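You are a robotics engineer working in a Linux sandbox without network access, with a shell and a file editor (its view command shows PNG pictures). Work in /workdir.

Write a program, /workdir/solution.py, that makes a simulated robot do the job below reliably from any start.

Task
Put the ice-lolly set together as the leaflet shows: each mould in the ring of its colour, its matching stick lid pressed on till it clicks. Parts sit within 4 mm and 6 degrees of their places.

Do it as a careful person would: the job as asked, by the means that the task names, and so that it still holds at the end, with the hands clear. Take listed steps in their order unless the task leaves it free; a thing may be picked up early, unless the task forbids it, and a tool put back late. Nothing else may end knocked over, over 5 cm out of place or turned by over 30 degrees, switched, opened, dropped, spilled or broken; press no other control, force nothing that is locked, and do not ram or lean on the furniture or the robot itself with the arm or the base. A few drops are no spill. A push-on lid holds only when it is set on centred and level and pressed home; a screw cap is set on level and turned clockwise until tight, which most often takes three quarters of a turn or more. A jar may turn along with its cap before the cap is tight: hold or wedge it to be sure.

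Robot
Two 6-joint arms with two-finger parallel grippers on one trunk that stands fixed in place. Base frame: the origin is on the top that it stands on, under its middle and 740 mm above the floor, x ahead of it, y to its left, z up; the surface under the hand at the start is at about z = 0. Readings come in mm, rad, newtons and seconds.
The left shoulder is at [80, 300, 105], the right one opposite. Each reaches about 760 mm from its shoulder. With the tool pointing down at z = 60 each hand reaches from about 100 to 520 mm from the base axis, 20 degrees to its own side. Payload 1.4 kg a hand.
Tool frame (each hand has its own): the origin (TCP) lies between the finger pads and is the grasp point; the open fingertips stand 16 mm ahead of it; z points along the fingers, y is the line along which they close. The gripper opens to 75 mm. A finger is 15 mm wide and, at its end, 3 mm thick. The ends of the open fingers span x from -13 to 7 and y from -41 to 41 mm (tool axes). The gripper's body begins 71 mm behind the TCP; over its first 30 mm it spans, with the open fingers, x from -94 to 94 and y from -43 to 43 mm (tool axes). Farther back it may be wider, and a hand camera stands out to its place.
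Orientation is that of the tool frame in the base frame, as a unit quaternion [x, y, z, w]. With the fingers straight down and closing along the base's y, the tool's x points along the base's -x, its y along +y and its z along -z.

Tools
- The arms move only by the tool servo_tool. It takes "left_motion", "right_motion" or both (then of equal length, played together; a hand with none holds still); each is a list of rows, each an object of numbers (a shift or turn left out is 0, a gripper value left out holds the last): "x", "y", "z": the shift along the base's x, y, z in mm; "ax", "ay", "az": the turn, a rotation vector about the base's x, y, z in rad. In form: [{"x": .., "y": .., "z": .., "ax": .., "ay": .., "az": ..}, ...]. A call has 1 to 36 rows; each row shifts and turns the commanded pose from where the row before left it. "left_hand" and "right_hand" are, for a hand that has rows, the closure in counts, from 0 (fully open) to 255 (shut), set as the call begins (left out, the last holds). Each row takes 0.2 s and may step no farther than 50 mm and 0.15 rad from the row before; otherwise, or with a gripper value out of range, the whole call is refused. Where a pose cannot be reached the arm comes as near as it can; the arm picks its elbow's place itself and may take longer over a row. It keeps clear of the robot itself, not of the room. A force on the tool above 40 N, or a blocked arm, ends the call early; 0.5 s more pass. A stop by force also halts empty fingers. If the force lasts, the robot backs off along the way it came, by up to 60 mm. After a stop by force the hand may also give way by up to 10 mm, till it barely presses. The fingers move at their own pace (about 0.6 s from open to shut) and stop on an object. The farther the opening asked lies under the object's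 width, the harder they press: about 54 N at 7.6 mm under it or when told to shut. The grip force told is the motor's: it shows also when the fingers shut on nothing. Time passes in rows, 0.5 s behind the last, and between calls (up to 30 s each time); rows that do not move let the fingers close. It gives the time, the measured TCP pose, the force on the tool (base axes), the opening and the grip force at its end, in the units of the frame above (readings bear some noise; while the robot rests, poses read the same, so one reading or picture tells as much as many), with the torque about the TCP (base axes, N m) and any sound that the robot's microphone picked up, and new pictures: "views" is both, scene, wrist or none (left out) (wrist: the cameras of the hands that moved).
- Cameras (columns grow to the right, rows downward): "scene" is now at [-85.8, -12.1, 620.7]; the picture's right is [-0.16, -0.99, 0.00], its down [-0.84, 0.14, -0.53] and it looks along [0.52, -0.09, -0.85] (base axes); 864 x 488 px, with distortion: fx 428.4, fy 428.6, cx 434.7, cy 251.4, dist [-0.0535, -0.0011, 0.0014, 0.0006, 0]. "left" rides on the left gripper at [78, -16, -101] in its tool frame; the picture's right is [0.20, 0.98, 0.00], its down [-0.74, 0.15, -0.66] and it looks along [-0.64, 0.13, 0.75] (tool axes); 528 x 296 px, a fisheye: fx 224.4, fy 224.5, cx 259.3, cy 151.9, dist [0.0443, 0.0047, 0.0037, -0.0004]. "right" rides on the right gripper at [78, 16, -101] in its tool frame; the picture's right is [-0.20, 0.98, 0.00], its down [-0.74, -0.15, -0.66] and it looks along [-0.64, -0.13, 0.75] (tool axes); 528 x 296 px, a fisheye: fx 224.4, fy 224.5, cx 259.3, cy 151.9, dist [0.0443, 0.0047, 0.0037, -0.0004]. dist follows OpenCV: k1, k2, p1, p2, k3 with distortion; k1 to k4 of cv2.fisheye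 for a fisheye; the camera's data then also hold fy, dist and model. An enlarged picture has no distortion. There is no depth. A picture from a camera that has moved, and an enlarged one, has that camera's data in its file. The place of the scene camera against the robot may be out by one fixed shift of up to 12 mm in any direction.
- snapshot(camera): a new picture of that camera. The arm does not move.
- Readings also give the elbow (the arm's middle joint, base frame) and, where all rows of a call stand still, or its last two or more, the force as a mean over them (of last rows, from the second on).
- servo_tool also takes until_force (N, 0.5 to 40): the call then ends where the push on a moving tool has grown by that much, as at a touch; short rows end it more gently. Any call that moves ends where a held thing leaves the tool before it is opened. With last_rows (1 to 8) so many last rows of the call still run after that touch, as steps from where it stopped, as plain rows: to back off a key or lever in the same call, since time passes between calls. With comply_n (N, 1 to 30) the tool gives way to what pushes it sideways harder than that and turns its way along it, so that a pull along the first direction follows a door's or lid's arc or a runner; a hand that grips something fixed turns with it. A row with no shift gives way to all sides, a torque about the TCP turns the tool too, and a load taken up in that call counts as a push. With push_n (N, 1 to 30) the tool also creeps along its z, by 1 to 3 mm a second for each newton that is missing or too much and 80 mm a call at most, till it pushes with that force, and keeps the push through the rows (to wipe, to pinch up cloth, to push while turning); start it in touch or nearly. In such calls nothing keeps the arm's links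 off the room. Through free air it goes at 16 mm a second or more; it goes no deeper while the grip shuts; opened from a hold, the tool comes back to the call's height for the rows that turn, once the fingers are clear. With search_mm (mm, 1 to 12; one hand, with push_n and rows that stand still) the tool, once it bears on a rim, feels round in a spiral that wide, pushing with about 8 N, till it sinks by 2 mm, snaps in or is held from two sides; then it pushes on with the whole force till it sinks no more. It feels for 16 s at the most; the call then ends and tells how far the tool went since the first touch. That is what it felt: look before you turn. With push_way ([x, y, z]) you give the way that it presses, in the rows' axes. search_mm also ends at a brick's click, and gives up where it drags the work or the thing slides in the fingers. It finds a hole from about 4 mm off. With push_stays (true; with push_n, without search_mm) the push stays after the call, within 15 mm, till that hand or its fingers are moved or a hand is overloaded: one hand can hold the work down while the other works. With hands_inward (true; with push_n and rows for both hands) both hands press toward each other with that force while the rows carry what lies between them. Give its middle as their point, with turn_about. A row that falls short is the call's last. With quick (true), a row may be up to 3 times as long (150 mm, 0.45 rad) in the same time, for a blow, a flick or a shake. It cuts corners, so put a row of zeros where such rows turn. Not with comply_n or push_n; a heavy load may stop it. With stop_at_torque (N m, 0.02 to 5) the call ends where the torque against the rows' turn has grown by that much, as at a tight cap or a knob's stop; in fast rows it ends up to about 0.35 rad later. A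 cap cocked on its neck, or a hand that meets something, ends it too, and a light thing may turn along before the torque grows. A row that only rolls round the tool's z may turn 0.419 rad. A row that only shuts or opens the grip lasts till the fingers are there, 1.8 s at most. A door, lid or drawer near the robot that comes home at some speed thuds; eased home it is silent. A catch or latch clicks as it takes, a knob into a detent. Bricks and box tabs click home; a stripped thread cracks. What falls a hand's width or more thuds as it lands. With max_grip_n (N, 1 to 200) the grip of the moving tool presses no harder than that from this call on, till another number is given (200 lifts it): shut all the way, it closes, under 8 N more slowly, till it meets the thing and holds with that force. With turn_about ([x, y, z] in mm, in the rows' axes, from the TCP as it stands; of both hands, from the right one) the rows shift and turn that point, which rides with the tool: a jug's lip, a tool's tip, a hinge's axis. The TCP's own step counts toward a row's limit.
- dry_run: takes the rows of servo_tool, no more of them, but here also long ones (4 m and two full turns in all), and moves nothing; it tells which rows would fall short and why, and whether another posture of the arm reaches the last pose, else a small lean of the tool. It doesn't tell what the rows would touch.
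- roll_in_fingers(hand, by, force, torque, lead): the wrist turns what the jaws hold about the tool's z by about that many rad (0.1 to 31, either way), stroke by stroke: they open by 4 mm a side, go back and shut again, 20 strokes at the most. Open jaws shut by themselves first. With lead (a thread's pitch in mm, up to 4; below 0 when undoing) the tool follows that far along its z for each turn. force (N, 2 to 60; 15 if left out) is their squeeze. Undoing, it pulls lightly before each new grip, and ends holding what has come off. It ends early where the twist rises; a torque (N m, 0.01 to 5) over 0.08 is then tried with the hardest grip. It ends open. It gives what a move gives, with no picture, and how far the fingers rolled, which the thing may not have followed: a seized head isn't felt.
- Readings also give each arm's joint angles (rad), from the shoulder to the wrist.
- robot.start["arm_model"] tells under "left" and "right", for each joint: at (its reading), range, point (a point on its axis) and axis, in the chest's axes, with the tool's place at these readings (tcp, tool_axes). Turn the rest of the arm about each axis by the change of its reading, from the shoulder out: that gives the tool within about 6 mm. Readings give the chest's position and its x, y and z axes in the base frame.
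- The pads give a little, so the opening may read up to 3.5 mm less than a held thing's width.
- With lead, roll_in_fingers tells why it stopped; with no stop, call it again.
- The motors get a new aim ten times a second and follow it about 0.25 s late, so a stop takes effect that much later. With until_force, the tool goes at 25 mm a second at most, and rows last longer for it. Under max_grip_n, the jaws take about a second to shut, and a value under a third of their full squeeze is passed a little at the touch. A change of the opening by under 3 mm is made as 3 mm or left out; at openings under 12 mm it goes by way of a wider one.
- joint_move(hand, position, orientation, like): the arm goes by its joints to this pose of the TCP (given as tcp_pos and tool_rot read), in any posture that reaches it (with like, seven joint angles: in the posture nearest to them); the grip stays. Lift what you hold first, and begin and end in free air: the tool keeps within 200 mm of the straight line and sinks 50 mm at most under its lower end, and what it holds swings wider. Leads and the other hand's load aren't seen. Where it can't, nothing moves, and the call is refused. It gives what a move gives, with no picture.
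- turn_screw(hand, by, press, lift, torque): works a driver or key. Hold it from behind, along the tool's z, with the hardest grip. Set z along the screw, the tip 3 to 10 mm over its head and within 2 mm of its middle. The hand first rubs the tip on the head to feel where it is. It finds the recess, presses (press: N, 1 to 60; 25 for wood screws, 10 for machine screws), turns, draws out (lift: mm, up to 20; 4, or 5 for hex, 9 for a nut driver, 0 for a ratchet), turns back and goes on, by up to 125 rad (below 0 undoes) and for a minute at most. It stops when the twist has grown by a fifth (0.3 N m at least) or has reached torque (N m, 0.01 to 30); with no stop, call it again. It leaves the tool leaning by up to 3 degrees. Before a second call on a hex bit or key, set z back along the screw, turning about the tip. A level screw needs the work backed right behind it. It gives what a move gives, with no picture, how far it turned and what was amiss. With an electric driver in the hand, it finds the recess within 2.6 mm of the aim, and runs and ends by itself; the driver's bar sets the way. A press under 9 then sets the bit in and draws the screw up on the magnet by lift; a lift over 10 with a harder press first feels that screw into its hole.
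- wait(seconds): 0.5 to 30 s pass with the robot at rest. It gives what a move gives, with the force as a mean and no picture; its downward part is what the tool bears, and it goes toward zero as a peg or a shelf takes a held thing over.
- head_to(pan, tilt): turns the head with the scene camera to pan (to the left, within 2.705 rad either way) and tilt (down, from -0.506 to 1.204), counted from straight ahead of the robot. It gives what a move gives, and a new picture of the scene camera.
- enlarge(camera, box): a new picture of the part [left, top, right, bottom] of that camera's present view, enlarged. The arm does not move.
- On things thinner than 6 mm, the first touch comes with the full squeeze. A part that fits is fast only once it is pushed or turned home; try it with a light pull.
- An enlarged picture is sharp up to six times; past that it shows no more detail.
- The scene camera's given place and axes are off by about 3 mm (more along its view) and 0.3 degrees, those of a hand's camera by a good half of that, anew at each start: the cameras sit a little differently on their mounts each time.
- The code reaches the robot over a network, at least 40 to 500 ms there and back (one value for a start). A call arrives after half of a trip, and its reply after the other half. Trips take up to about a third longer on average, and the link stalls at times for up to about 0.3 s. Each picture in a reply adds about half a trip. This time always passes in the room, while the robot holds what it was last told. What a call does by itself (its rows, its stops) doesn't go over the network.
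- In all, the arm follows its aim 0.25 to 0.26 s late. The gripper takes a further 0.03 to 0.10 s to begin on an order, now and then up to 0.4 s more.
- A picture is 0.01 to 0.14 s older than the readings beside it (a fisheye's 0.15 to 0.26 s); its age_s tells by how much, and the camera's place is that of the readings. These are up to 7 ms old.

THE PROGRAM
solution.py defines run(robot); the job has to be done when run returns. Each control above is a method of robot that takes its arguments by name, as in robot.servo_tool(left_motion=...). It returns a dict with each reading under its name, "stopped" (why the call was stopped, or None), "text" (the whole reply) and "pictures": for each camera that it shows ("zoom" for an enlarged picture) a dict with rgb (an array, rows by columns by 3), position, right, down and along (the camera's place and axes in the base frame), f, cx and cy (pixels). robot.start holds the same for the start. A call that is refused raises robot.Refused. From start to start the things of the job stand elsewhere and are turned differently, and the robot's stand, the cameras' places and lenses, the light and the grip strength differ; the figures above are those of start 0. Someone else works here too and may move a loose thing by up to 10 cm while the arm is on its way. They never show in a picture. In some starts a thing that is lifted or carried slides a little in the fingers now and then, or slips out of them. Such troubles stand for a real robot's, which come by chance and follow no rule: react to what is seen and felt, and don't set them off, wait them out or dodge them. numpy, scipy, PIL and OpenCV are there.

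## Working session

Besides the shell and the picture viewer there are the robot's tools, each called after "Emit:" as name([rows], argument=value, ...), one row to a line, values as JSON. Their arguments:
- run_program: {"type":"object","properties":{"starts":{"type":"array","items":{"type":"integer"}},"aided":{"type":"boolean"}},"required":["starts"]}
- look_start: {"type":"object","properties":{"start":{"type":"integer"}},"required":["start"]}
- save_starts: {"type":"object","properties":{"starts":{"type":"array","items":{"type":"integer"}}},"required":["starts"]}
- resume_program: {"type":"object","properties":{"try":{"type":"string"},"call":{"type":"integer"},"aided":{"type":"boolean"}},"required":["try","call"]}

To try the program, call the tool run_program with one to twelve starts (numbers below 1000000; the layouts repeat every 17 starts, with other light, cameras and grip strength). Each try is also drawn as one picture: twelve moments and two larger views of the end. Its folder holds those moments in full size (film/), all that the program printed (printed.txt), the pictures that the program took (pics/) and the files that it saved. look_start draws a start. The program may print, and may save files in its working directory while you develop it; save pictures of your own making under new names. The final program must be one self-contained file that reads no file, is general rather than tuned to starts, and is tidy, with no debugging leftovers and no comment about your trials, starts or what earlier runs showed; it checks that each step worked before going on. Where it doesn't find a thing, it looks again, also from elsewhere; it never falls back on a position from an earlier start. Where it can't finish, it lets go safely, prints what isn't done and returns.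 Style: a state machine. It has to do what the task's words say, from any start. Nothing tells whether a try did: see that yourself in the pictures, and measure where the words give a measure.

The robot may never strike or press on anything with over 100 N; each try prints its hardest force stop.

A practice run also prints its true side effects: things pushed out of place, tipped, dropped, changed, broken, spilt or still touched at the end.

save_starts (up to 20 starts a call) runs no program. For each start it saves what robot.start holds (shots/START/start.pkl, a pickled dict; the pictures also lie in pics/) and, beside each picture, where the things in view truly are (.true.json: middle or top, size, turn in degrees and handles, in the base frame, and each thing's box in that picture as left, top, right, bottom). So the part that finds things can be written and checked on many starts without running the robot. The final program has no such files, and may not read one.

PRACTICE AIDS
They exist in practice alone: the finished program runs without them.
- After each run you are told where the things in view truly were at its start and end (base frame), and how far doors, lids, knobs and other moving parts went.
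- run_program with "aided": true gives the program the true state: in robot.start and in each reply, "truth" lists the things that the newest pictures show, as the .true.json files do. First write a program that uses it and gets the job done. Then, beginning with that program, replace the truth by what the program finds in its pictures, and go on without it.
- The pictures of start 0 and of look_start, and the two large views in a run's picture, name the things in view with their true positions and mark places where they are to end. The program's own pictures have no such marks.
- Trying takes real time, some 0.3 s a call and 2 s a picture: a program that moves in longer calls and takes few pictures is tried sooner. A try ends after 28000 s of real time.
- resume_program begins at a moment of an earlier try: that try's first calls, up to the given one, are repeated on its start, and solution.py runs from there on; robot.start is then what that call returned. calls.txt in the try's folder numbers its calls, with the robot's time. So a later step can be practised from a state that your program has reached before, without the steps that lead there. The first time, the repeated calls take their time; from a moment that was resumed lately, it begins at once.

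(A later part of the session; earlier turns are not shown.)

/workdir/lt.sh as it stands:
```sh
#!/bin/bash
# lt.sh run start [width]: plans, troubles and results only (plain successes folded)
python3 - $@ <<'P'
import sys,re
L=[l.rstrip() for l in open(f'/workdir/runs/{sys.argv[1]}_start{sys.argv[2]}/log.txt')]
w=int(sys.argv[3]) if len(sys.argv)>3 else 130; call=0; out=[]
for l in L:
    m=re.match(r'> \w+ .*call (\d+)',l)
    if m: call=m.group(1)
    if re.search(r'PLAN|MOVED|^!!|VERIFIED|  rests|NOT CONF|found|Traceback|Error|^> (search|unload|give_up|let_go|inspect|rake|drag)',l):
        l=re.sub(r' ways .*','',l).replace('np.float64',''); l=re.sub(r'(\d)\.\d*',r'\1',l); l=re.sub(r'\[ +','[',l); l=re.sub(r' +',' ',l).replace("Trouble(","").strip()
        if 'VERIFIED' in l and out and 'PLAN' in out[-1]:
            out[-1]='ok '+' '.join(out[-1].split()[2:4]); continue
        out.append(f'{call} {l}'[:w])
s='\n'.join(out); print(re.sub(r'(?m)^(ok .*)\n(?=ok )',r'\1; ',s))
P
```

```bash
cd /workdir && tail -32 runs/030_start0/log.txt | cut -c1-200; for s in 2 4 6 9 12; do echo "== $s"; ./lt.sh 030 $s 120; done
```

```text
  File "/workdir/core.py", line 1832, in run
    state = state()
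  File "/workdir/dev.py", line 104, in g
    try: r=f(self)
           ~^^^^^^
  File "/workdir/core.py", line 2274, in carry
    self.measure_hold()
    ~~~~~~~~~~~~~~~~~^^
  File "/workdir/core.py", line 2050, in measure_hold
    T = self.likeliest(part, view, [(arm.tool() @ spin(1, turn) @ self.hold, IN_HAND, reach, weight) for turn, reach, weight
                                    in ((0, 8, 1.15), (0, 21, 1), (0.3, 21, 1), (-0.3, 21, 1))])
  File "/workdir/core.py", line 1957, in likeliest
    T, merit = self.assess(thing, view, slack, reach)
               ~~~~~~~~~~~^^^^^^^^^^^^^^^^^^^^^^^^^^^
  File "/workdir/dev.py", line 45, in assess
    T,merit=_assess(self,thing,view,slack,reach); shown,f=fit_thing_kept.last
            ~~~~~~~^^^^^^^^^^^^^^^^^^^^^^^^^^^^^
  File "/workdir/core.py", line 1946, in assess
    shown, missing = sight.agreement(Thing(thing.kind, fit.T), view.mask(thing.colour))
                     ~~~~~~~~~~~~~~~^^^^^^^^^^^^^^^^^^^^^^^^^^^^^^^^^^^^^^^^^^^^^^^^^^^
  File "/workdir/core.py", line 948, in agreement
    return 3.0 * mask[pixels[:, 1], pixels[:, 0]].sum(), 3.0 * self.missing(points[None], pixels[None]).sum()
                                                               ~~~~~~~~~~~~^^^^^^^^^^^^^^^^^^^^^^^^^^^^
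  File "/workdir/core.py", line 922, in missing
    free = view.sample(self.depth, pixels / self.STRIDE) + 3 > norm(points - view.T[:3, 3])
           ~~~~~~~~~~~^^^^^^^^^^^^^^^^^^^^^^^^^^^^^^^^^^
  File "/workdir/core.py", line 485, in sample
    return cv2.remap(image, pixels[..., 0], pixels[..., 1], cv2.INTER_LINEAR, borderMode=cv2.BORDER_REPLICATE)
           ~~~~~~~~~^^^^^^^^^^^^^^^^^^^^^^^^^^^^^^^^^^^^^^^^^^^^^^^^^^^^^^^^^^^^^^^^^^^^^^^^^^^^^^^^^^^^^^^^^^
cv2.error: OpenCV(4.12.0) /io/opencv/modules/imgproc/src/imgwarp.cpp:1713: error: (-215:Assertion failed) dst.cols < SHRT_MAX && dst.rows < SHRT_MAX && src.cols < SHRT_MAX && src.rows < SHRT_MAX in fu


== 2
ok plate [255
62 PLAN yellow mould [266 303 50] t1 left w42 lean 30 r0 to SEAT
78 MOVED yellow lolly mould [268, -7, 63] -> [271, -8, 56] t 7 call 79
80 rests yellow mould [270 -7 55] t8
ok yellow mould
97 PLAN orange mould [511 134 50] t1 left w42 lean 30 r0 to SEAT
107 !! carry 'the orange mould cannot be made out in the hand')
118 MOVED orange lolly mould [254, -70, 64] -> [254, -70, 55] t 0 call 119
120 VERIFIED orange mould [254 -69 54] t0
ok red mould; ok purple mould; ok blue mould
194 PLAN green mould [528 209 50] t1 left w42 lean 30 r0 to SEAT
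214 MOVED green lolly mould [328, -153, 70] -> [329, -154, 55] t 0 call 215
216 VERIFIED green mould [328 -152 54] t0
219 > inspect red lid call 219
219 found red lid [552 -439 25] t113
223 PLAN yellow lid [495 -377 55] t0 right w16 lean 37 r0 to SEAT
232 !! carry 'the right arm was stopped: stopped in row 11 (right hand): the held thing left the tool; the commanded pos
233 MOVED yellow stick lid [455, -148, 24] -> [451, -159, 24] t 112 call 234
234 found yellow lid [451 -159 24 ] t112
244 PLAN yellow lid [451 -159 24 ] t112 right w43 lean -105 r1 to [142 -526 20] t71
257 MOVED yellow stick lid [151, -526, 20] -> [150, -517, 17] t 71 call 258
259 rests yellow lid [152 -519 18] t70
ok yellow lid
290 PLAN orange lid [488 -110 24 ] t113 right w8 lean -83 r0 to [311 -450 29 ] t112
308 rests orange lid [316 -447 32] t112
ok orange lid
338 PLAN red lid [552 -439 25] t113 right w43 lean 135 r4 to [314 -411 29 ] t112
342 MOVED green stick lid [418, -378, 56] -> [410, -377, 56] t 0 call 346
342 MOVED right mould board [371, -378, 32] -> [363, -377, 32] t 0 call 346
346 !! grasp 'the red lid cannot be made out in the hand')
351 > unload red lid call 351
358 MOVED red stick lid [174, -452, 24] -> [169, -460, 24] t 112 call 359
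360 rests red lid [168 -457 28] t112
ok red lid
391 > inspect purple lid call 391
391 found purple lid [467 -538 26 ] t113
394 PLAN purple lid [467 -538 26 ] t113 right w8 lean 158 r0 to [182 53 21 ] t112
414 rests purple lid [178 45 27] t113
417 PLAN purple lid [178 45 27] t113 right w16 lean 112 r0 to [472 8 20] t71
434 rests purple lid [470 -0 20 ] t71
437 PLAN purple lid [470 -0 20 ] t71 right w16 lean 60 r0 to SEAT
437 MOVED purple stick lid [473, 0, 17] -> [487, -88, 17] t 71 call 439
437 fit136 NOT CONFIRMED purple lid [470 -0 20 ] t71 unsure ((0), (22863))
437 !! reach 'the purple lid is not where it was')
441 fit137 NOT CONFIRMED purple lid [470 -0 20 ] t71 unsure ((0), (2037))
441 found purple lid [487 -87 17] t71
ok purple lid
481 PLAN blue lid [554 -152 17] t71 right w16 lean 68 r1 to SEAT
486 MOVED leaflet [679, -128, 133] -> [686, -127, 133] t 0 call 487
506 VERIFIED blue lid [343 -89 89 ] t0
ok green lid
== 4
ok plate [249; ok yellow mould; ok orange mould; ok red mould
144 PLAN purple mould [488 108 50] t1 left w42 lean 45 r0 to SEAT
163 MOVED purple lolly mould [296, -163, 68] -> [296, -163, 55] t 0 call 164
165 VERIFIED purple mould [297 -161 54] t0
168 PLAN blue mould [495 181 50] t1 left w42 lean 45 r0 to SEAT
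185 MOVED blue lolly mould [350, -127, 70] -> [349, -127, 56] t 6 call 186
187 rests blue mould [349 -126 54] t6
ok blue mould; ok green mould
238 > inspect yellow lid call 238
238 found yellow lid [581 -458 17] t71
241 PLAN yellow lid [581 -458 17] t71 right w16 lean -45 r1 to [310 -467 28] t71
261 rests yellow lid [304 -475 25] t71
ok yellow lid; ok orange lid; ok red lid; ok purple lid
382 PLAN blue lid [546 -232 24] t113 right w16 lean 98 r1 to [227 -277 20] t71
403 rests blue lid [223 -279 15] t65
407 PLAN blue lid [223 -279 15] t65 right w16 lean 68 r0 to SEAT
430 !! press 'the right arm was stopped: stopped in row 4 (right hand): the arm was blocked; the commanded pose is now t
438 !! seat_lid 'the right hand is caught on something')
458 VERIFIED blue lid [349 -124 89 ] t0
ok green lid
== 6
ok plate [268; ok yellow mould; ok orange mould; ok red mould; ok purple mould; ok blue mould; ok green mould; ok yellow lid
238 PLAN orange lid [517 30 24] t113 left w8 lean 105 r2 to [270 -67 20] t71
248 > unload orange lid call 248
255 rests orange lid [137 416 24] t110
259 PLAN orange lid [137 416 24] t110 left w16 lean 75 r2 to SEAT
271 > unload orange lid call 271
279 rests orange lid [263 -81 10] t69
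ok orange lid
313 PLAN red lid [413 -520 24] t113 right w8 lean -90 r0 to [280 -310 29 ] t112
318 MOVED purple stick lid [404, -487, 24] -> [401, -457, 24] t 112 call 320
331 rests red lid [279 -306 33 ] t113
333 fit104 NOT CONFIRMED purple lid [403 -486 24] t113 ((60), (432))
334 fit105 NOT CONFIRMED purple lid [403 -486 24] t113 ((567), (2928))
334 found purple lid [401 -456 24] t113
ok red lid
373 PLAN purple lid [401 -456 24] t113 right w16 lean -75 r1 to [326 -220 28] t71
381 !! grasp 'the purple lid cannot be made out in the hand')
384 !! carry 'the purple lid cannot be made out in the hand')
386 !! carry 'the purple lid cannot be made out in the hand')
388 > unload purple lid call 388
388 !! carry 'the purple lid cannot be made out in the hand')
391 > unload purple lid call 391
399 rests purple lid [312 -190 31 ] t116
402 PLAN purple lid [312 -190 31 ] t116 right w43 lean -67 r1 to [271 -255 28] t71
417 MOVED purple stick lid [274, -258, 30] -> [241, -268, 32] t 113 call 418
419 rests purple lid [277 -261 25] t71 unsure
421 fit129 NOT CONFIRMED purple lid [277 -261 25] t71 unsure ((132), (4323))
421 found purple lid [241 -268 32] t113
ok purple lid
461 PLAN blue lid [555 -106 24] t113 right w8 lean -105 r0 to [298 -360 29 ] t112
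480 rests blue lid [302 -368 34] t113
483 PLAN blue lid [302 -368 34] t113 right w16 lean 75 r1 to SEAT
496 !! seat_lid 'the blue lid did not go down into its place')
516 VERIFIED blue lid [310 3 89 ] t0
ok green lid
== 9
48 PLAN plate [226 -481 15] t0 right w8 lean 0 r0 to [130 -570 6 ] t0
62 rests plate [129 -570 7] t0
65 PLAN plate [129 -570 7] t0 right w8 lean 0 r0 to [242 -439 14 ] t0
80 rests plate [241 -439 14] t0
ok plate [241; ok yellow mould; ok orange mould
163 PLAN red mould [210 73 50] t1 right w42 lean 30 r0 to SEAT
174 !! carry 'the right arm was stopped: stopped in row 7 (right hand): the held thing left the tool; the commanded pose
176 found red mould [210 69 50] t1
ok red mould; ok purple mould; ok blue mould; ok green mould
281 > inspect yellow lid call 281
281 found yellow lid [517 -624 23] t100
284 PLAN yellow lid [517 -624 23] t100 right w8 lean -97 r0 to [476 -99 21 ] t112
301 rests yellow lid [470 -93 23] t113
304 PLAN yellow lid [470 -93 23] t113 right w16 lean 98 r0 to [367 -291 20] t71
323 rests yellow lid [366 -299 15] t74
326 PLAN yellow lid [366 -299 15] t74 right w16 lean 68 r1 to SEAT
ok yellow lid
357 PLAN orange lid [352 -418 32] t112 right w8 lean 90 r2 to [157 -499 20] t71
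364 !! grasp 'the orange lid cannot be made out in the hand')
374 rests orange lid [151 -501 14] t66
377 PLAN orange lid [151 -501 14] t66 right w16 lean 38 r0 to SEAT
386 !! carry 'the right arm was stopped: stopped in row 12 (right hand): the held thing left the tool; the commanded pos
387 MOVED orange stick lid [363, -321, 21] -> [351, -326, 24] t 112 call 388
388 found orange lid [352 -326 24] t113
398 PLAN orange lid [352 -326 24] t113 right w8 lean -67 r1 to [267 -495 28] t71
415 rests orange lid [271 -489 22] t72
ok orange lid; ok red lid
469 > inspect purple lid call 469
469 found purple lid [322 -689 24] t112 unsure
473 > inspect purple lid call 473
473 found purple lid [325 -689 25] t113 unsure
476 > inspect purple lid call 476
476 found purple lid [326 -689 24] t111
479 PLAN purple lid [326 -689 24] t111 right w43 lean -90 r1 to [302 -484 28] t71
495 MOVED purple stick lid [302, -489, 33] -> [301, -473, 32] t 112 call 496
497 rests purple lid [303 -492 25] t71 unsure
500 fit151 NOT CONFIRMED purple lid [303 -492 25] t71 unsure ((900), (1122))
500 found purple lid [301 -474 32] t113
509 PLAN purple lid [301 -474 32] t113 right w16 lean 75 r2 to SEAT
521 !! seat_lid 'the purple lid did not go down into its place')
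531 !! seat_lid 'the purple lid did not go down into its place')
539 !! seat_lid 'the purple mould is not where it was')
542 > unload purple lid call 542
550 rests purple lid [506 -143 19] t71
552 fit167 NOT CONFIRMED purple lid [506 -143 19] t71 ((123), (81))
562 PLAN purple lid [506 -143 19] t71 left w16 lean 68 r1 to SEAT
566 MOVED leaflet [671, -137, 133] -> [677, -141, 133] t 0 call 567
588 VERIFIED purple lid [225 -162 89 ] t0
ok blue lid; ok green lid
== 12
35 > inspect blue lid call 35
35 found blue lid [437 -198 24] t113 unsure
38 > inspect blue lid call 38
38 found blue lid [437 -199 24] t113
ok plate [256; ok yellow mould
99 PLAN orange mould [492 67 42] t1 left w42 lean 30 r0 to SEAT
115 MOVED orange lolly mould [391, -81, 69] -> [391, -81, 55] t 0 call 116
117 VERIFIED orange mould [391 -80 54] t0
120 PLAN red mould [265 199 50] t1 left w42 lean 30 r0 to SEAT
138 MOVED red lolly mould [392, -18, 70] -> [392, -18, 55] t 0 call 139
140 VERIFIED red mould [391 -16 54] t0
143 PLAN purple mould [518 199 50] t1 left w42 lean 45 r0 to SEAT
155 !! carry 'the left arm was stopped: stopped in row 11 (left hand): the held thing left the tool; the commanded pose 
156 MOVED purple lolly mould [508, 0, 19] -> [455, -53, 19] t 86 call 157
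157 found purple mould [457 -55 19] t86 unsure
167 > inspect purple mould call 167
167 found purple mould [453 -74 17] t87 unsure
170 > inspect purple mould call 170
170 found purple mould [456 -52 19] t87
174 PLAN purple mould [456 -52 19] t87 left w36 lean 115 r0 to PINCH
184 > unload purple mould call 184
192 rests purple mould [221 -6 20] t89
195 PLAN purple mould [221 -6 20] t89 left w42 lean 75 r1 to SEAT
213 MOVED purple lolly mould [299, -145, 62] -> [300, -146, 55] t 0 call 214
215 VERIFIED purple mould [299 -144 54] t0
218 PLAN blue mould [331 145 50] t0 left w42 lean 30 r0 to SEAT
236 MOVED blue lolly mould [300, -80, 68] -> [299, -82, 56] t 14 call 237
238 rests blue mould [299 -81 54] t12
ok blue mould; ok green mould
285 PLAN yellow lid [255 -610 24] t113 right w16 lean 90 r1 to [153 -7 20] t71
308 rests yellow lid [147 -4 16] t71
ok yellow lid
338 PLAN orange lid [490 -109 24] t113 right w43 lean -83 r1 to [203 -136 20] t71
353 rests orange lid [201 -132 15] t74
ok orange lid
388 PLAN red lid [705 -522 24 ] t112 right w8 lean -64 r0 to PINCH
396 MOVED red stick lid [704, -522, 24] -> [704, -528, 28] t 102 call 397
399 > unload red lid call 399
407 rests red lid [325 -478 30] t112
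410 PLAN red lid [325 -478 30] t112 right w16 lean 67 r2 to SEAT
424 !! seat_lid 'the red lid did not go down into its place')
434 !! seat_lid 'the red lid did not go down into its place')
452 VERIFIED red lid [390 -16 89 ] t0
ok purple lid
478 PLAN blue lid [437 -199 24] t113 right w43 lean 120 r1 to [148 -5 20] t71
482 PLAN blue lid [437 -196 24] t112 right w43 lean 112 r2 to [153 -490 20] t71
500 rests blue lid [166 -482 18] t74
ok blue lid
531 PLAN green lid [384 -629 24] t113 right w8 lean 90 r2 to [298 -365 28] t71
551 rests green lid [294 -358 24] t70
ok green lid
```

```bash
cd /workdir && ./lt.sh 030 13 140; cat src/p3_vision.py
```

```text
50 PLAN blue mould [315 136 23] t73 right w42 lean -30 r0 to [218 -491 85 ] t0
68 rests blue mould [220 -495 37] t2
ok plate [235; ok yellow mould
121 PLAN orange mould [500 78 42] t0 left w42 lean 30 r0 to SEAT
142 MOVED orange lolly mould [324, -2, 67] -> [324, -1, 55] t 0 call 143
144 VERIFIED orange mould [325 -2 54] t0
ok red mould; ok purple mould; ok blue mould; ok green mould
249 > inspect yellow lid call 249
249 found yellow lid [417 -324 32] t113
252 PLAN orange lid [374 -185 31] t127 right w43 lean 120 r1 to [423 -82 20] t71
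271 rests orange lid [418 -87 11 ] t59
ok orange lid; ok red lid
334 PLAN yellow lid [417 -324 32] t113 right w45 lean -95 r11 to RAKE
338 PLAN yellow lid [420 -325 31] t112 right w28 lean -88 r14 to RAKE
342 PLAN yellow lid [429 -320 27] t113 right w8 lean -109 r14 to RAKE
350 > rake yellow lid call 350
352 found yellow lid [420 -325 32] t113 unsure
362 > inspect yellow lid call 362
362 found yellow lid [423 -327 33] t112
365 PLAN yellow lid [423 -327 33] t112 left w70 lean -91 r12 to RAKE
369 MOVED yellow stick lid [420, -324, 32] -> [430, -329, 32] t 113 call 370
373 > rake yellow lid call 373
375 found yellow lid [428 -328 32] t113 unsure
386 > inspect yellow lid call 386
386 found yellow lid [427 -326 30] t112
389 PLAN yellow lid [427 -326 30] t112 right w70 lean 82 r13 to RAKE
396 > rake yellow lid call 396
398 found yellow lid [428 -328 32] t113 unsure
408 > inspect yellow lid call 408
408 found yellow lid [428 -327 31 ] t112
411 PLAN yellow lid [428 -327 31 ] t112 right w44 lean -88 r15 to RAKE
419 > rake yellow lid call 419
421 found yellow lid [429 -328 32] t113
431 PLAN yellow lid [429 -328 32] t113 left w27 lean 97 r12 to RAKE
435 PLAN yellow lid [431 -332 30] t112 left w5 lean 103 r14 to RAKE
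443 > rake yellow lid call 443
445 found yellow lid [431 -330 32] t113
456 PLAN yellow lid [431 -330 32] t113 left w43 lean 94 r14 to RAKE
464 > rake yellow lid call 464
464 MOVED yellow stick lid [431, -330, 32] -> [420, -326, 32] t 112 call 465
466 found yellow lid [420 -326 32 ] t113
ok purple lid
507 PLAN blue lid [498 -104 24] t113 right w43 lean -75 r1 to [291 -289 28] t71
524 MOVED blue stick lid [291, -285, 33] -> [298, -303, 32] t 112 call 525
526 rests blue lid [289 -282 25] t71 unsure
529 fit138 NOT CONFIRMED blue lid [289 -282 25] t71 unsure ((1479), (1248))
529 found blue lid [298 -302 32] t112
538 PLAN blue lid [298 -302 32] t112 right w16 lean 98 r0 to [161 -225 20] t71
555 rests blue lid [160 -222 11 ] t62
ok blue lid
589 PLAN green lid [357 -391 32] t113 right w8 lean -75 r1 to [273 -501 20] t71
607 rests green lid [278 -495 13] t74
ok green lid


# ---------------------------------------------------------------------------
# Pictures
# ---------------------------------------------------------------------------

# Lowest and highest hue and least saturation, after white balance.
HUES = {"red": (-14, 11, 0.45), "orange": (14, 34, 0.58), "yellow": (37, 64, 0.48),
        "green": (85, 142, 0.36), "blue": (207, 234, 0.42), "purple": (250, 300, 0.36),
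        "teal": (150, 206, 0.13)}

# Shading makes a coloured edge look this many pixels too far in.
EDGE_SHADE = 0.25


def white_of(rgb):
    """The colour of the table top, which is the brightest large thing in view."""
    image = cv2.blur(rgb, (5, 5)).reshape(-1, 3).astype(float)
    grey = image.mean(1)
    low, high = np.percentile(grey, [85, 98])
    return np.median(image[(grey >= low) & (grey <= high)], axis=0)


def camera_pose(picture):
    T = np.eye(4)
    u, _, vt = np.linalg.svd(np.stack([picture["right"], picture["down"], picture["along"]], 1))
    T[:3, :3], T[:3, 3] = u @ vt, picture["position"]
    return T


class View:
    """A white-balanced picture with its camera's lens and pose."""

    def __init__(self, picture, white, T):
        self.T = T
        self.image = picture["rgb"].astype(np.float32) / np.float32(white)
        self.size = np.array(self.image.shape[1::-1])
        self.focal = np.array([picture["f"], picture.get("fy", picture["f"])], float)
        self.centre = np.array([picture["cx"], picture["cy"]], float) - 0.5
        self.model = picture.get("model")
        self.dist = np.asarray(picture.get("dist", ()), float)
        self.hsv = cv2.cvtColor(cv2.GaussianBlur(self.image, (0, 0), 0.9), cv2.COLOR_RGB2HSV)
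        self.masks, self.edges = {}, {}

    def project(self, points):
        x, y, z = np.moveaxis(apply(inv(self.T), points), -1, 0)
        k = self.dist
        if self.model == "fisheye":
            r = np.hypot(x, y) + 1e-9
            t = np.minimum(np.arctan2(r, z), 1.7)
            scale = t * (1 + k[0] * t ** 2 + k[1] * t ** 4 + k[2] * t ** 6 + k[3] * t ** 8) / r
            x, y = x * scale, y * scale
        else:
            x, y = x / np.maximum(z, 1.0), y / np.maximum(z, 1.0)
            if self.model:
                r = np.minimum(x * x + y * y, 3.0)
                scale = 1 + k[0] * r + k[1] * r ** 2 + k[4] * r ** 3
                x, y = (x * scale + 2 * k[2] * x * y + k[3] * (r + 2 * x * x),
                        y * scale + k[2] * (r + 2 * y * y) + 2 * k[3] * x * y)
        return np.stack([x, y], -1) * self.focal + self.centre

    def rays(self, pixels):
        xy = (np.asarray(pixels, float).reshape(-1, 2) - self.centre) / self.focal
        k = self.dist
        if self.model == "fisheye":
            seen = t = norm(xy) + 1e-9
            for _ in range(8):
                t = seen / (1 + k[0] * t ** 2 + k[1] * t ** 4 + k[2] * t ** 6 + k[3] * t ** 8)
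            local = np.c_[xy * (np.sin(t) / seen)[:, None], np.cos(t)]
        else:
            if self.model:
                xy = cv2.undistortPoints(xy[:, None], np.eye(3), k)[:, 0]
            local = np.c_[xy, np.ones(len(xy))]
        return unit(local) @ self.T[:3, :3].T

    def on_level(self, pixels, z):
        """Where the pixels' rays meet the level plane at height z."""
        d = self.rays(pixels)
        return self.T[:3, 3] + d * ((z - self.T[2, 3]) / np.minimum(d[:, 2], -0.02))[:, None]

    def shows(self, pixels, border=3):
        inside = np.all((pixels >= border) & (pixels <= self.size - 1 - border), axis=-1)
        if self.model == "fisheye":
            inside &= norm(pixels - self.centre) < 250
        return inside

    def sample(self, image, pixels):
        pixels = np.asarray(pixels, np.float32)
        return cv2.remap(image, pixels[..., 0], pixels[..., 1], cv2.INTER_LINEAR, borderMode=cv2.BORDER_REPLICATE)

    def mask(self, colour):
        if colour not in self.masks:
            low, high, saturation = HUES[colour]
            h, s, v = np.moveaxis(self.hsv, -1, 0)
            found = ((h - low) % 360 <= high - low) & (s > saturation) & (s * v > 0.03)
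            found = cv2.medianBlur(found.astype(np.uint8), 3)
            self.masks[colour] = cv2.morphologyEx(found, cv2.MORPH_CLOSE, np.ones((3, 3), np.uint8))
        return self.masks[colour]

    def silhouette(self, members):
        """A mask of the members' silhouette, cut to its bounds, and the pixel of its first corner."""
        hulls = [np.clip(self.project(corners), -3e3, 6e3) for _, shape, T in members for corners in shape.corners(T, 24)]
        low, high = (np.clip(f(np.vstack(hulls), 0) + d, 0, self.size).astype(int) for f, d in ((np.min, -1), (np.max, 2)))
        image = np.zeros(np.maximum(high - low, 1)[::-1], np.uint8)
        for hull in hulls if np.all(high > low) else ():
            cv2.fillConvexPoly(image, cv2.convexHull(np.round((hull - low) * 8).astype(np.int32)), 1, shift=3)
        return image, low

    def covered(self, members, grow=0):
        """A mask of the whole picture that marks the members and some pixels round them."""
        image = np.zeros(self.image.shape[:2], np.uint8)
        if members:
            patch, low = self.silhouette(members)
            rows, columns = np.nonzero(patch)
            image[rows + low[1], columns + low[0]] = 1
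        return cv2.dilate(image, np.ones((2 * grow + 1,) * 2, np.uint8))

    def outline(self, colour):
        """Rays along the edges of a colour."""
        if colour not in self.edges:
            self.edges[colour] = self.edge(colour)
        return self.grazing(*self.edges[colour])

    def edge(self, colour):
        """Points along the edges of a colour, placed to a fraction of a pixel, their normals, and which border a hole.

        A glossy part pales toward its rim, so the edge is the sharpest step at or a little outside the mask.
        """
        contours, nesting = cv2.findContours(self.mask(colour), cv2.RETR_CCOMP, cv2.CHAIN_APPROX_NONE)
        rows = [np.zeros((0, 6))]
        for k, contour in enumerate(contours):
            c, hole = contour[:, 0].astype(float), nesting[0, k, 3] >= 0
            if len(c) >= (60 if hole else 14):
                along = sum(np.roll(c, -n, 0) - np.roll(c, n, 0) for n in range(1, 5 + len(c) // 150))
                reach = 4 + (colour != "teal") * min(0.04 * np.sqrt(cv2.contourArea(contour)), 12)
                rows.append(np.c_[c, unit(np.c_[-along[:, 1], along[:, 0]]), np.tile((reach, hole), (len(c), 1))])
        rows = np.vstack(rows)
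        rows = rows[self.shows(rows[:, :2])][::8 if colour == "teal" else 2]
        points, normals, reach, inner = rows[:, :2], rows[:, 2:4], rows[:, 4], rows[:, 5] > 0
        if len(rows) == 0:
            return points, normals, inner
        steps = np.arange(-3.5, reach.max() + 0.01, 0.25)
        strip = self.sample(self.image, points[:, None] + np.minimum(steps, reach[:, None])[..., None] * normals[:, None])
        chroma = strip - 0.7 * strip.mean(-1, keepdims=True)
        level = np.einsum("nkc,nc->nk", chroma, unit(chroma[:, 2:7].mean(1) - chroma[:, -7:-2].mean(1)))
        fall = level[:, :-4] - level[:, 4:]
        near_peak = np.abs(steps[2:-2] - steps[2:-2][fall.argmax(1)][:, None]) <= 1.5
        weight = near_peak * np.maximum(fall - 0.5 * fall.max(1, keepdims=True), 0) + 1e-9
        return points + (weight @ steps[2:-2] / weight.sum(1) + EDGE_SHADE)[:, None] * normals, normals, inner

    def grazing(self, points, normals, inner=False):
        rays = outward = np.zeros((0, 3))
        if len(points):
            rays = self.rays(points)
            outward = self.rays(points + normals) - rays
        return Outline(np.tile(self.T[:3, 3], (len(rays), 1)), rays, unit(outward), norm(outward), np.resize(inner, len(rays)))


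class Outline:
    """Rays that graze a thing: origin, direction, outward normal, the angle of one pixel, and if it borders a hole."""

    def __init__(self, *columns):
        self.origin, self.ray, self.outward, self.pixel, self.inner = self.columns = columns

    def __len__(self):
        return len(self.ray)

    def __getitem__(self, index):
        return Outline(*(column[index] for column in self.columns))


# ---------------------------------------------------------------------------
# Fitting shapes to outlines
# ---------------------------------------------------------------------------

def body_gaps(body, T, outlines):
    """ray_gap for a rigid group of (colour, shape, pose) members, with each ray's noise and agreement."""
    out = []
    for colour, outline in outlines.items():
        members = [shape.ray_gap(T @ local, outline) for c, shape, local in body if c == colour and len(outline)]
        if members:
            gap, normal, point = (np.array(x) for x in zip(*members))
            pick = gap.argmin(0), np.arange(len(outline))
            gap, normal, point = gap[pick], normal[pick], point[pick]
            noise = np.hypot(0.35 * outline.pixel * norm(point - outline.origin), 0.08)
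            out.append((gap, normal, point, noise, np.sum(normal * outline.outward, 1)))
    if not out:
        return np.zeros(0), np.zeros((0, 3)), np.zeros((0, 3)), np.zeros(0), np.zeros(0)
    return [np.concatenate(x) for x in zip(*out)]


class Fit:
    """A fitted pose, with the rays that agree with it and its uncertainty (shift, turn)."""

    def __init__(self, T, gap, noise, good, information):
        self.T, self.gap, self.noise, self.good, self.information = T, gap, noise, good, information
        self.count = int(good.sum())
        self.share = self.count / max(len(good), 1)

    def doubt(self):
        return np.sqrt(np.diag(np.linalg.inv(self.information)))


def fit_body(body, T, outlines, slack, scales=(12, 8, 5, 3, 2, 1.2, 0.7, 0.4, 0.3, 0.3)):
    """Moves a body until its silhouette meets the outlines.

    slack is how far it may be expected to move: three shifts of its origin and three turns.
    """
    prior, stiffness = T, np.diag(1 / np.square(slack))
    for scale in scales:
        gap, normal, point, noise, agreement = body_gaps(body, T, outlines)
        width = np.maximum(scale, 2.5 * noise)
        weight = (agreement > (0.3 if scale > 4 else 0.8)) / (1 + (gap / width) ** 2) ** 2
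        weight = weight / np.maximum(2.5 * noise, 0.3 * scale) ** 2
        J = np.c_[normal, np.cross(point - T[:3, 3], normal)]
        information = J.T @ (weight[:, None] * J) + stiffness
        strayed = step_between(prior, T)
        step = np.linalg.solve(information, J.T @ (weight * gap) - stiffness @ strayed)
        T = stepped(T, step * min(1.0, 0.35 / (norm(step[3:]) + 1e-9)))
    gap, _, _, noise, agreement = body_gaps(body, T, outlines)
    return Fit(T, gap, noise, (np.abs(gap) < np.maximum(3 * noise, 0.5)) & (agreement > 0.8), information)


def outlines_near(members, view, reach, rivals=(), floor=-np.inf):
    """The outlines above floor that pass within reach (mm) of members of their colour and are not a rival's."""
    outlines = {}
    for colour in {colour for colour, _, _ in members if colour in HUES}:
        outline = view.outline(colour)
        if len(outline):
            gap, _, point, _, agreement = body_gaps(members, HERE, {colour: outline})
            near = (gap < reach) & (point[:, 2] > floor) & (~outline.inner | (gap > -6) & (agreement > 0.7))
            for c, shape, T in rivals:
                if c == colour:
                    near &= np.abs(shape.ray_gap(T, outline)[0]) > np.minimum(np.abs(gap), 2.5)
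            outlines[colour] = outline[np.flatnonzero(near)[::max(1, near.sum() // 150)]]
    return outlines


def members_of(things, *without):
    return [member for thing in things if thing not in without for member in thing.placed()]


def fit_thing(thing, view, slack, reach=15.0, among=(), floor=-np.inf, pivot=0.0):
    """Fits a thing near its present pose. Its slack counts from the point at height pivot on its axis."""
    scales = [scale for scale in (20, 12, 8, 5, 3, 2, 1.2, 0.7, 0.4, 0.3, 0.3) if scale < reach]
    outlines = outlines_near(thing.placed(), view, reach, members_of(among, thing), floor)
    fit = fit_body(thing.placed(pose(-pivot * EZ)), thing.T @ pose(pivot * EZ), outlines, slack, scales)
    fit.T = fit.T @ pose(-pivot * EZ)
    return fit


def stitch(tiles):
    """Joins enlarged pictures of one camera pose into one large pinhole picture."""
    f = float(np.median([tile["f"] for tile in tiles]))
    corners = np.array([(np.array(corner) - (t["cx"], t["cy"])) * f / t["f"]
                        for t in tiles for corner in ((0, 0), t["rgb"].shape[1::-1])])
    centre = -corners.min(0)
    size = tuple(int(n) for n in corners.max(0) + centre)
    rgb = np.zeros(size[::-1] + (3,), np.uint8)
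    for tile in tiles:
        scale = f / tile["f"]
        offset = centre - 0.5 - scale * (np.array([tile["cx"], tile["cy"]]) - 0.5)
        M = np.array([[scale, 0, offset[0]], [0, scale, offset[1]]])
        cv2.warpAffine(tile["rgb"], M, size, rgb, cv2.INTER_LINEAR, cv2.BORDER_TRANSPARENT)
    return dict(tiles[0], rgb=rgb, f=f, cx=centre[0], cy=centre[1])
```

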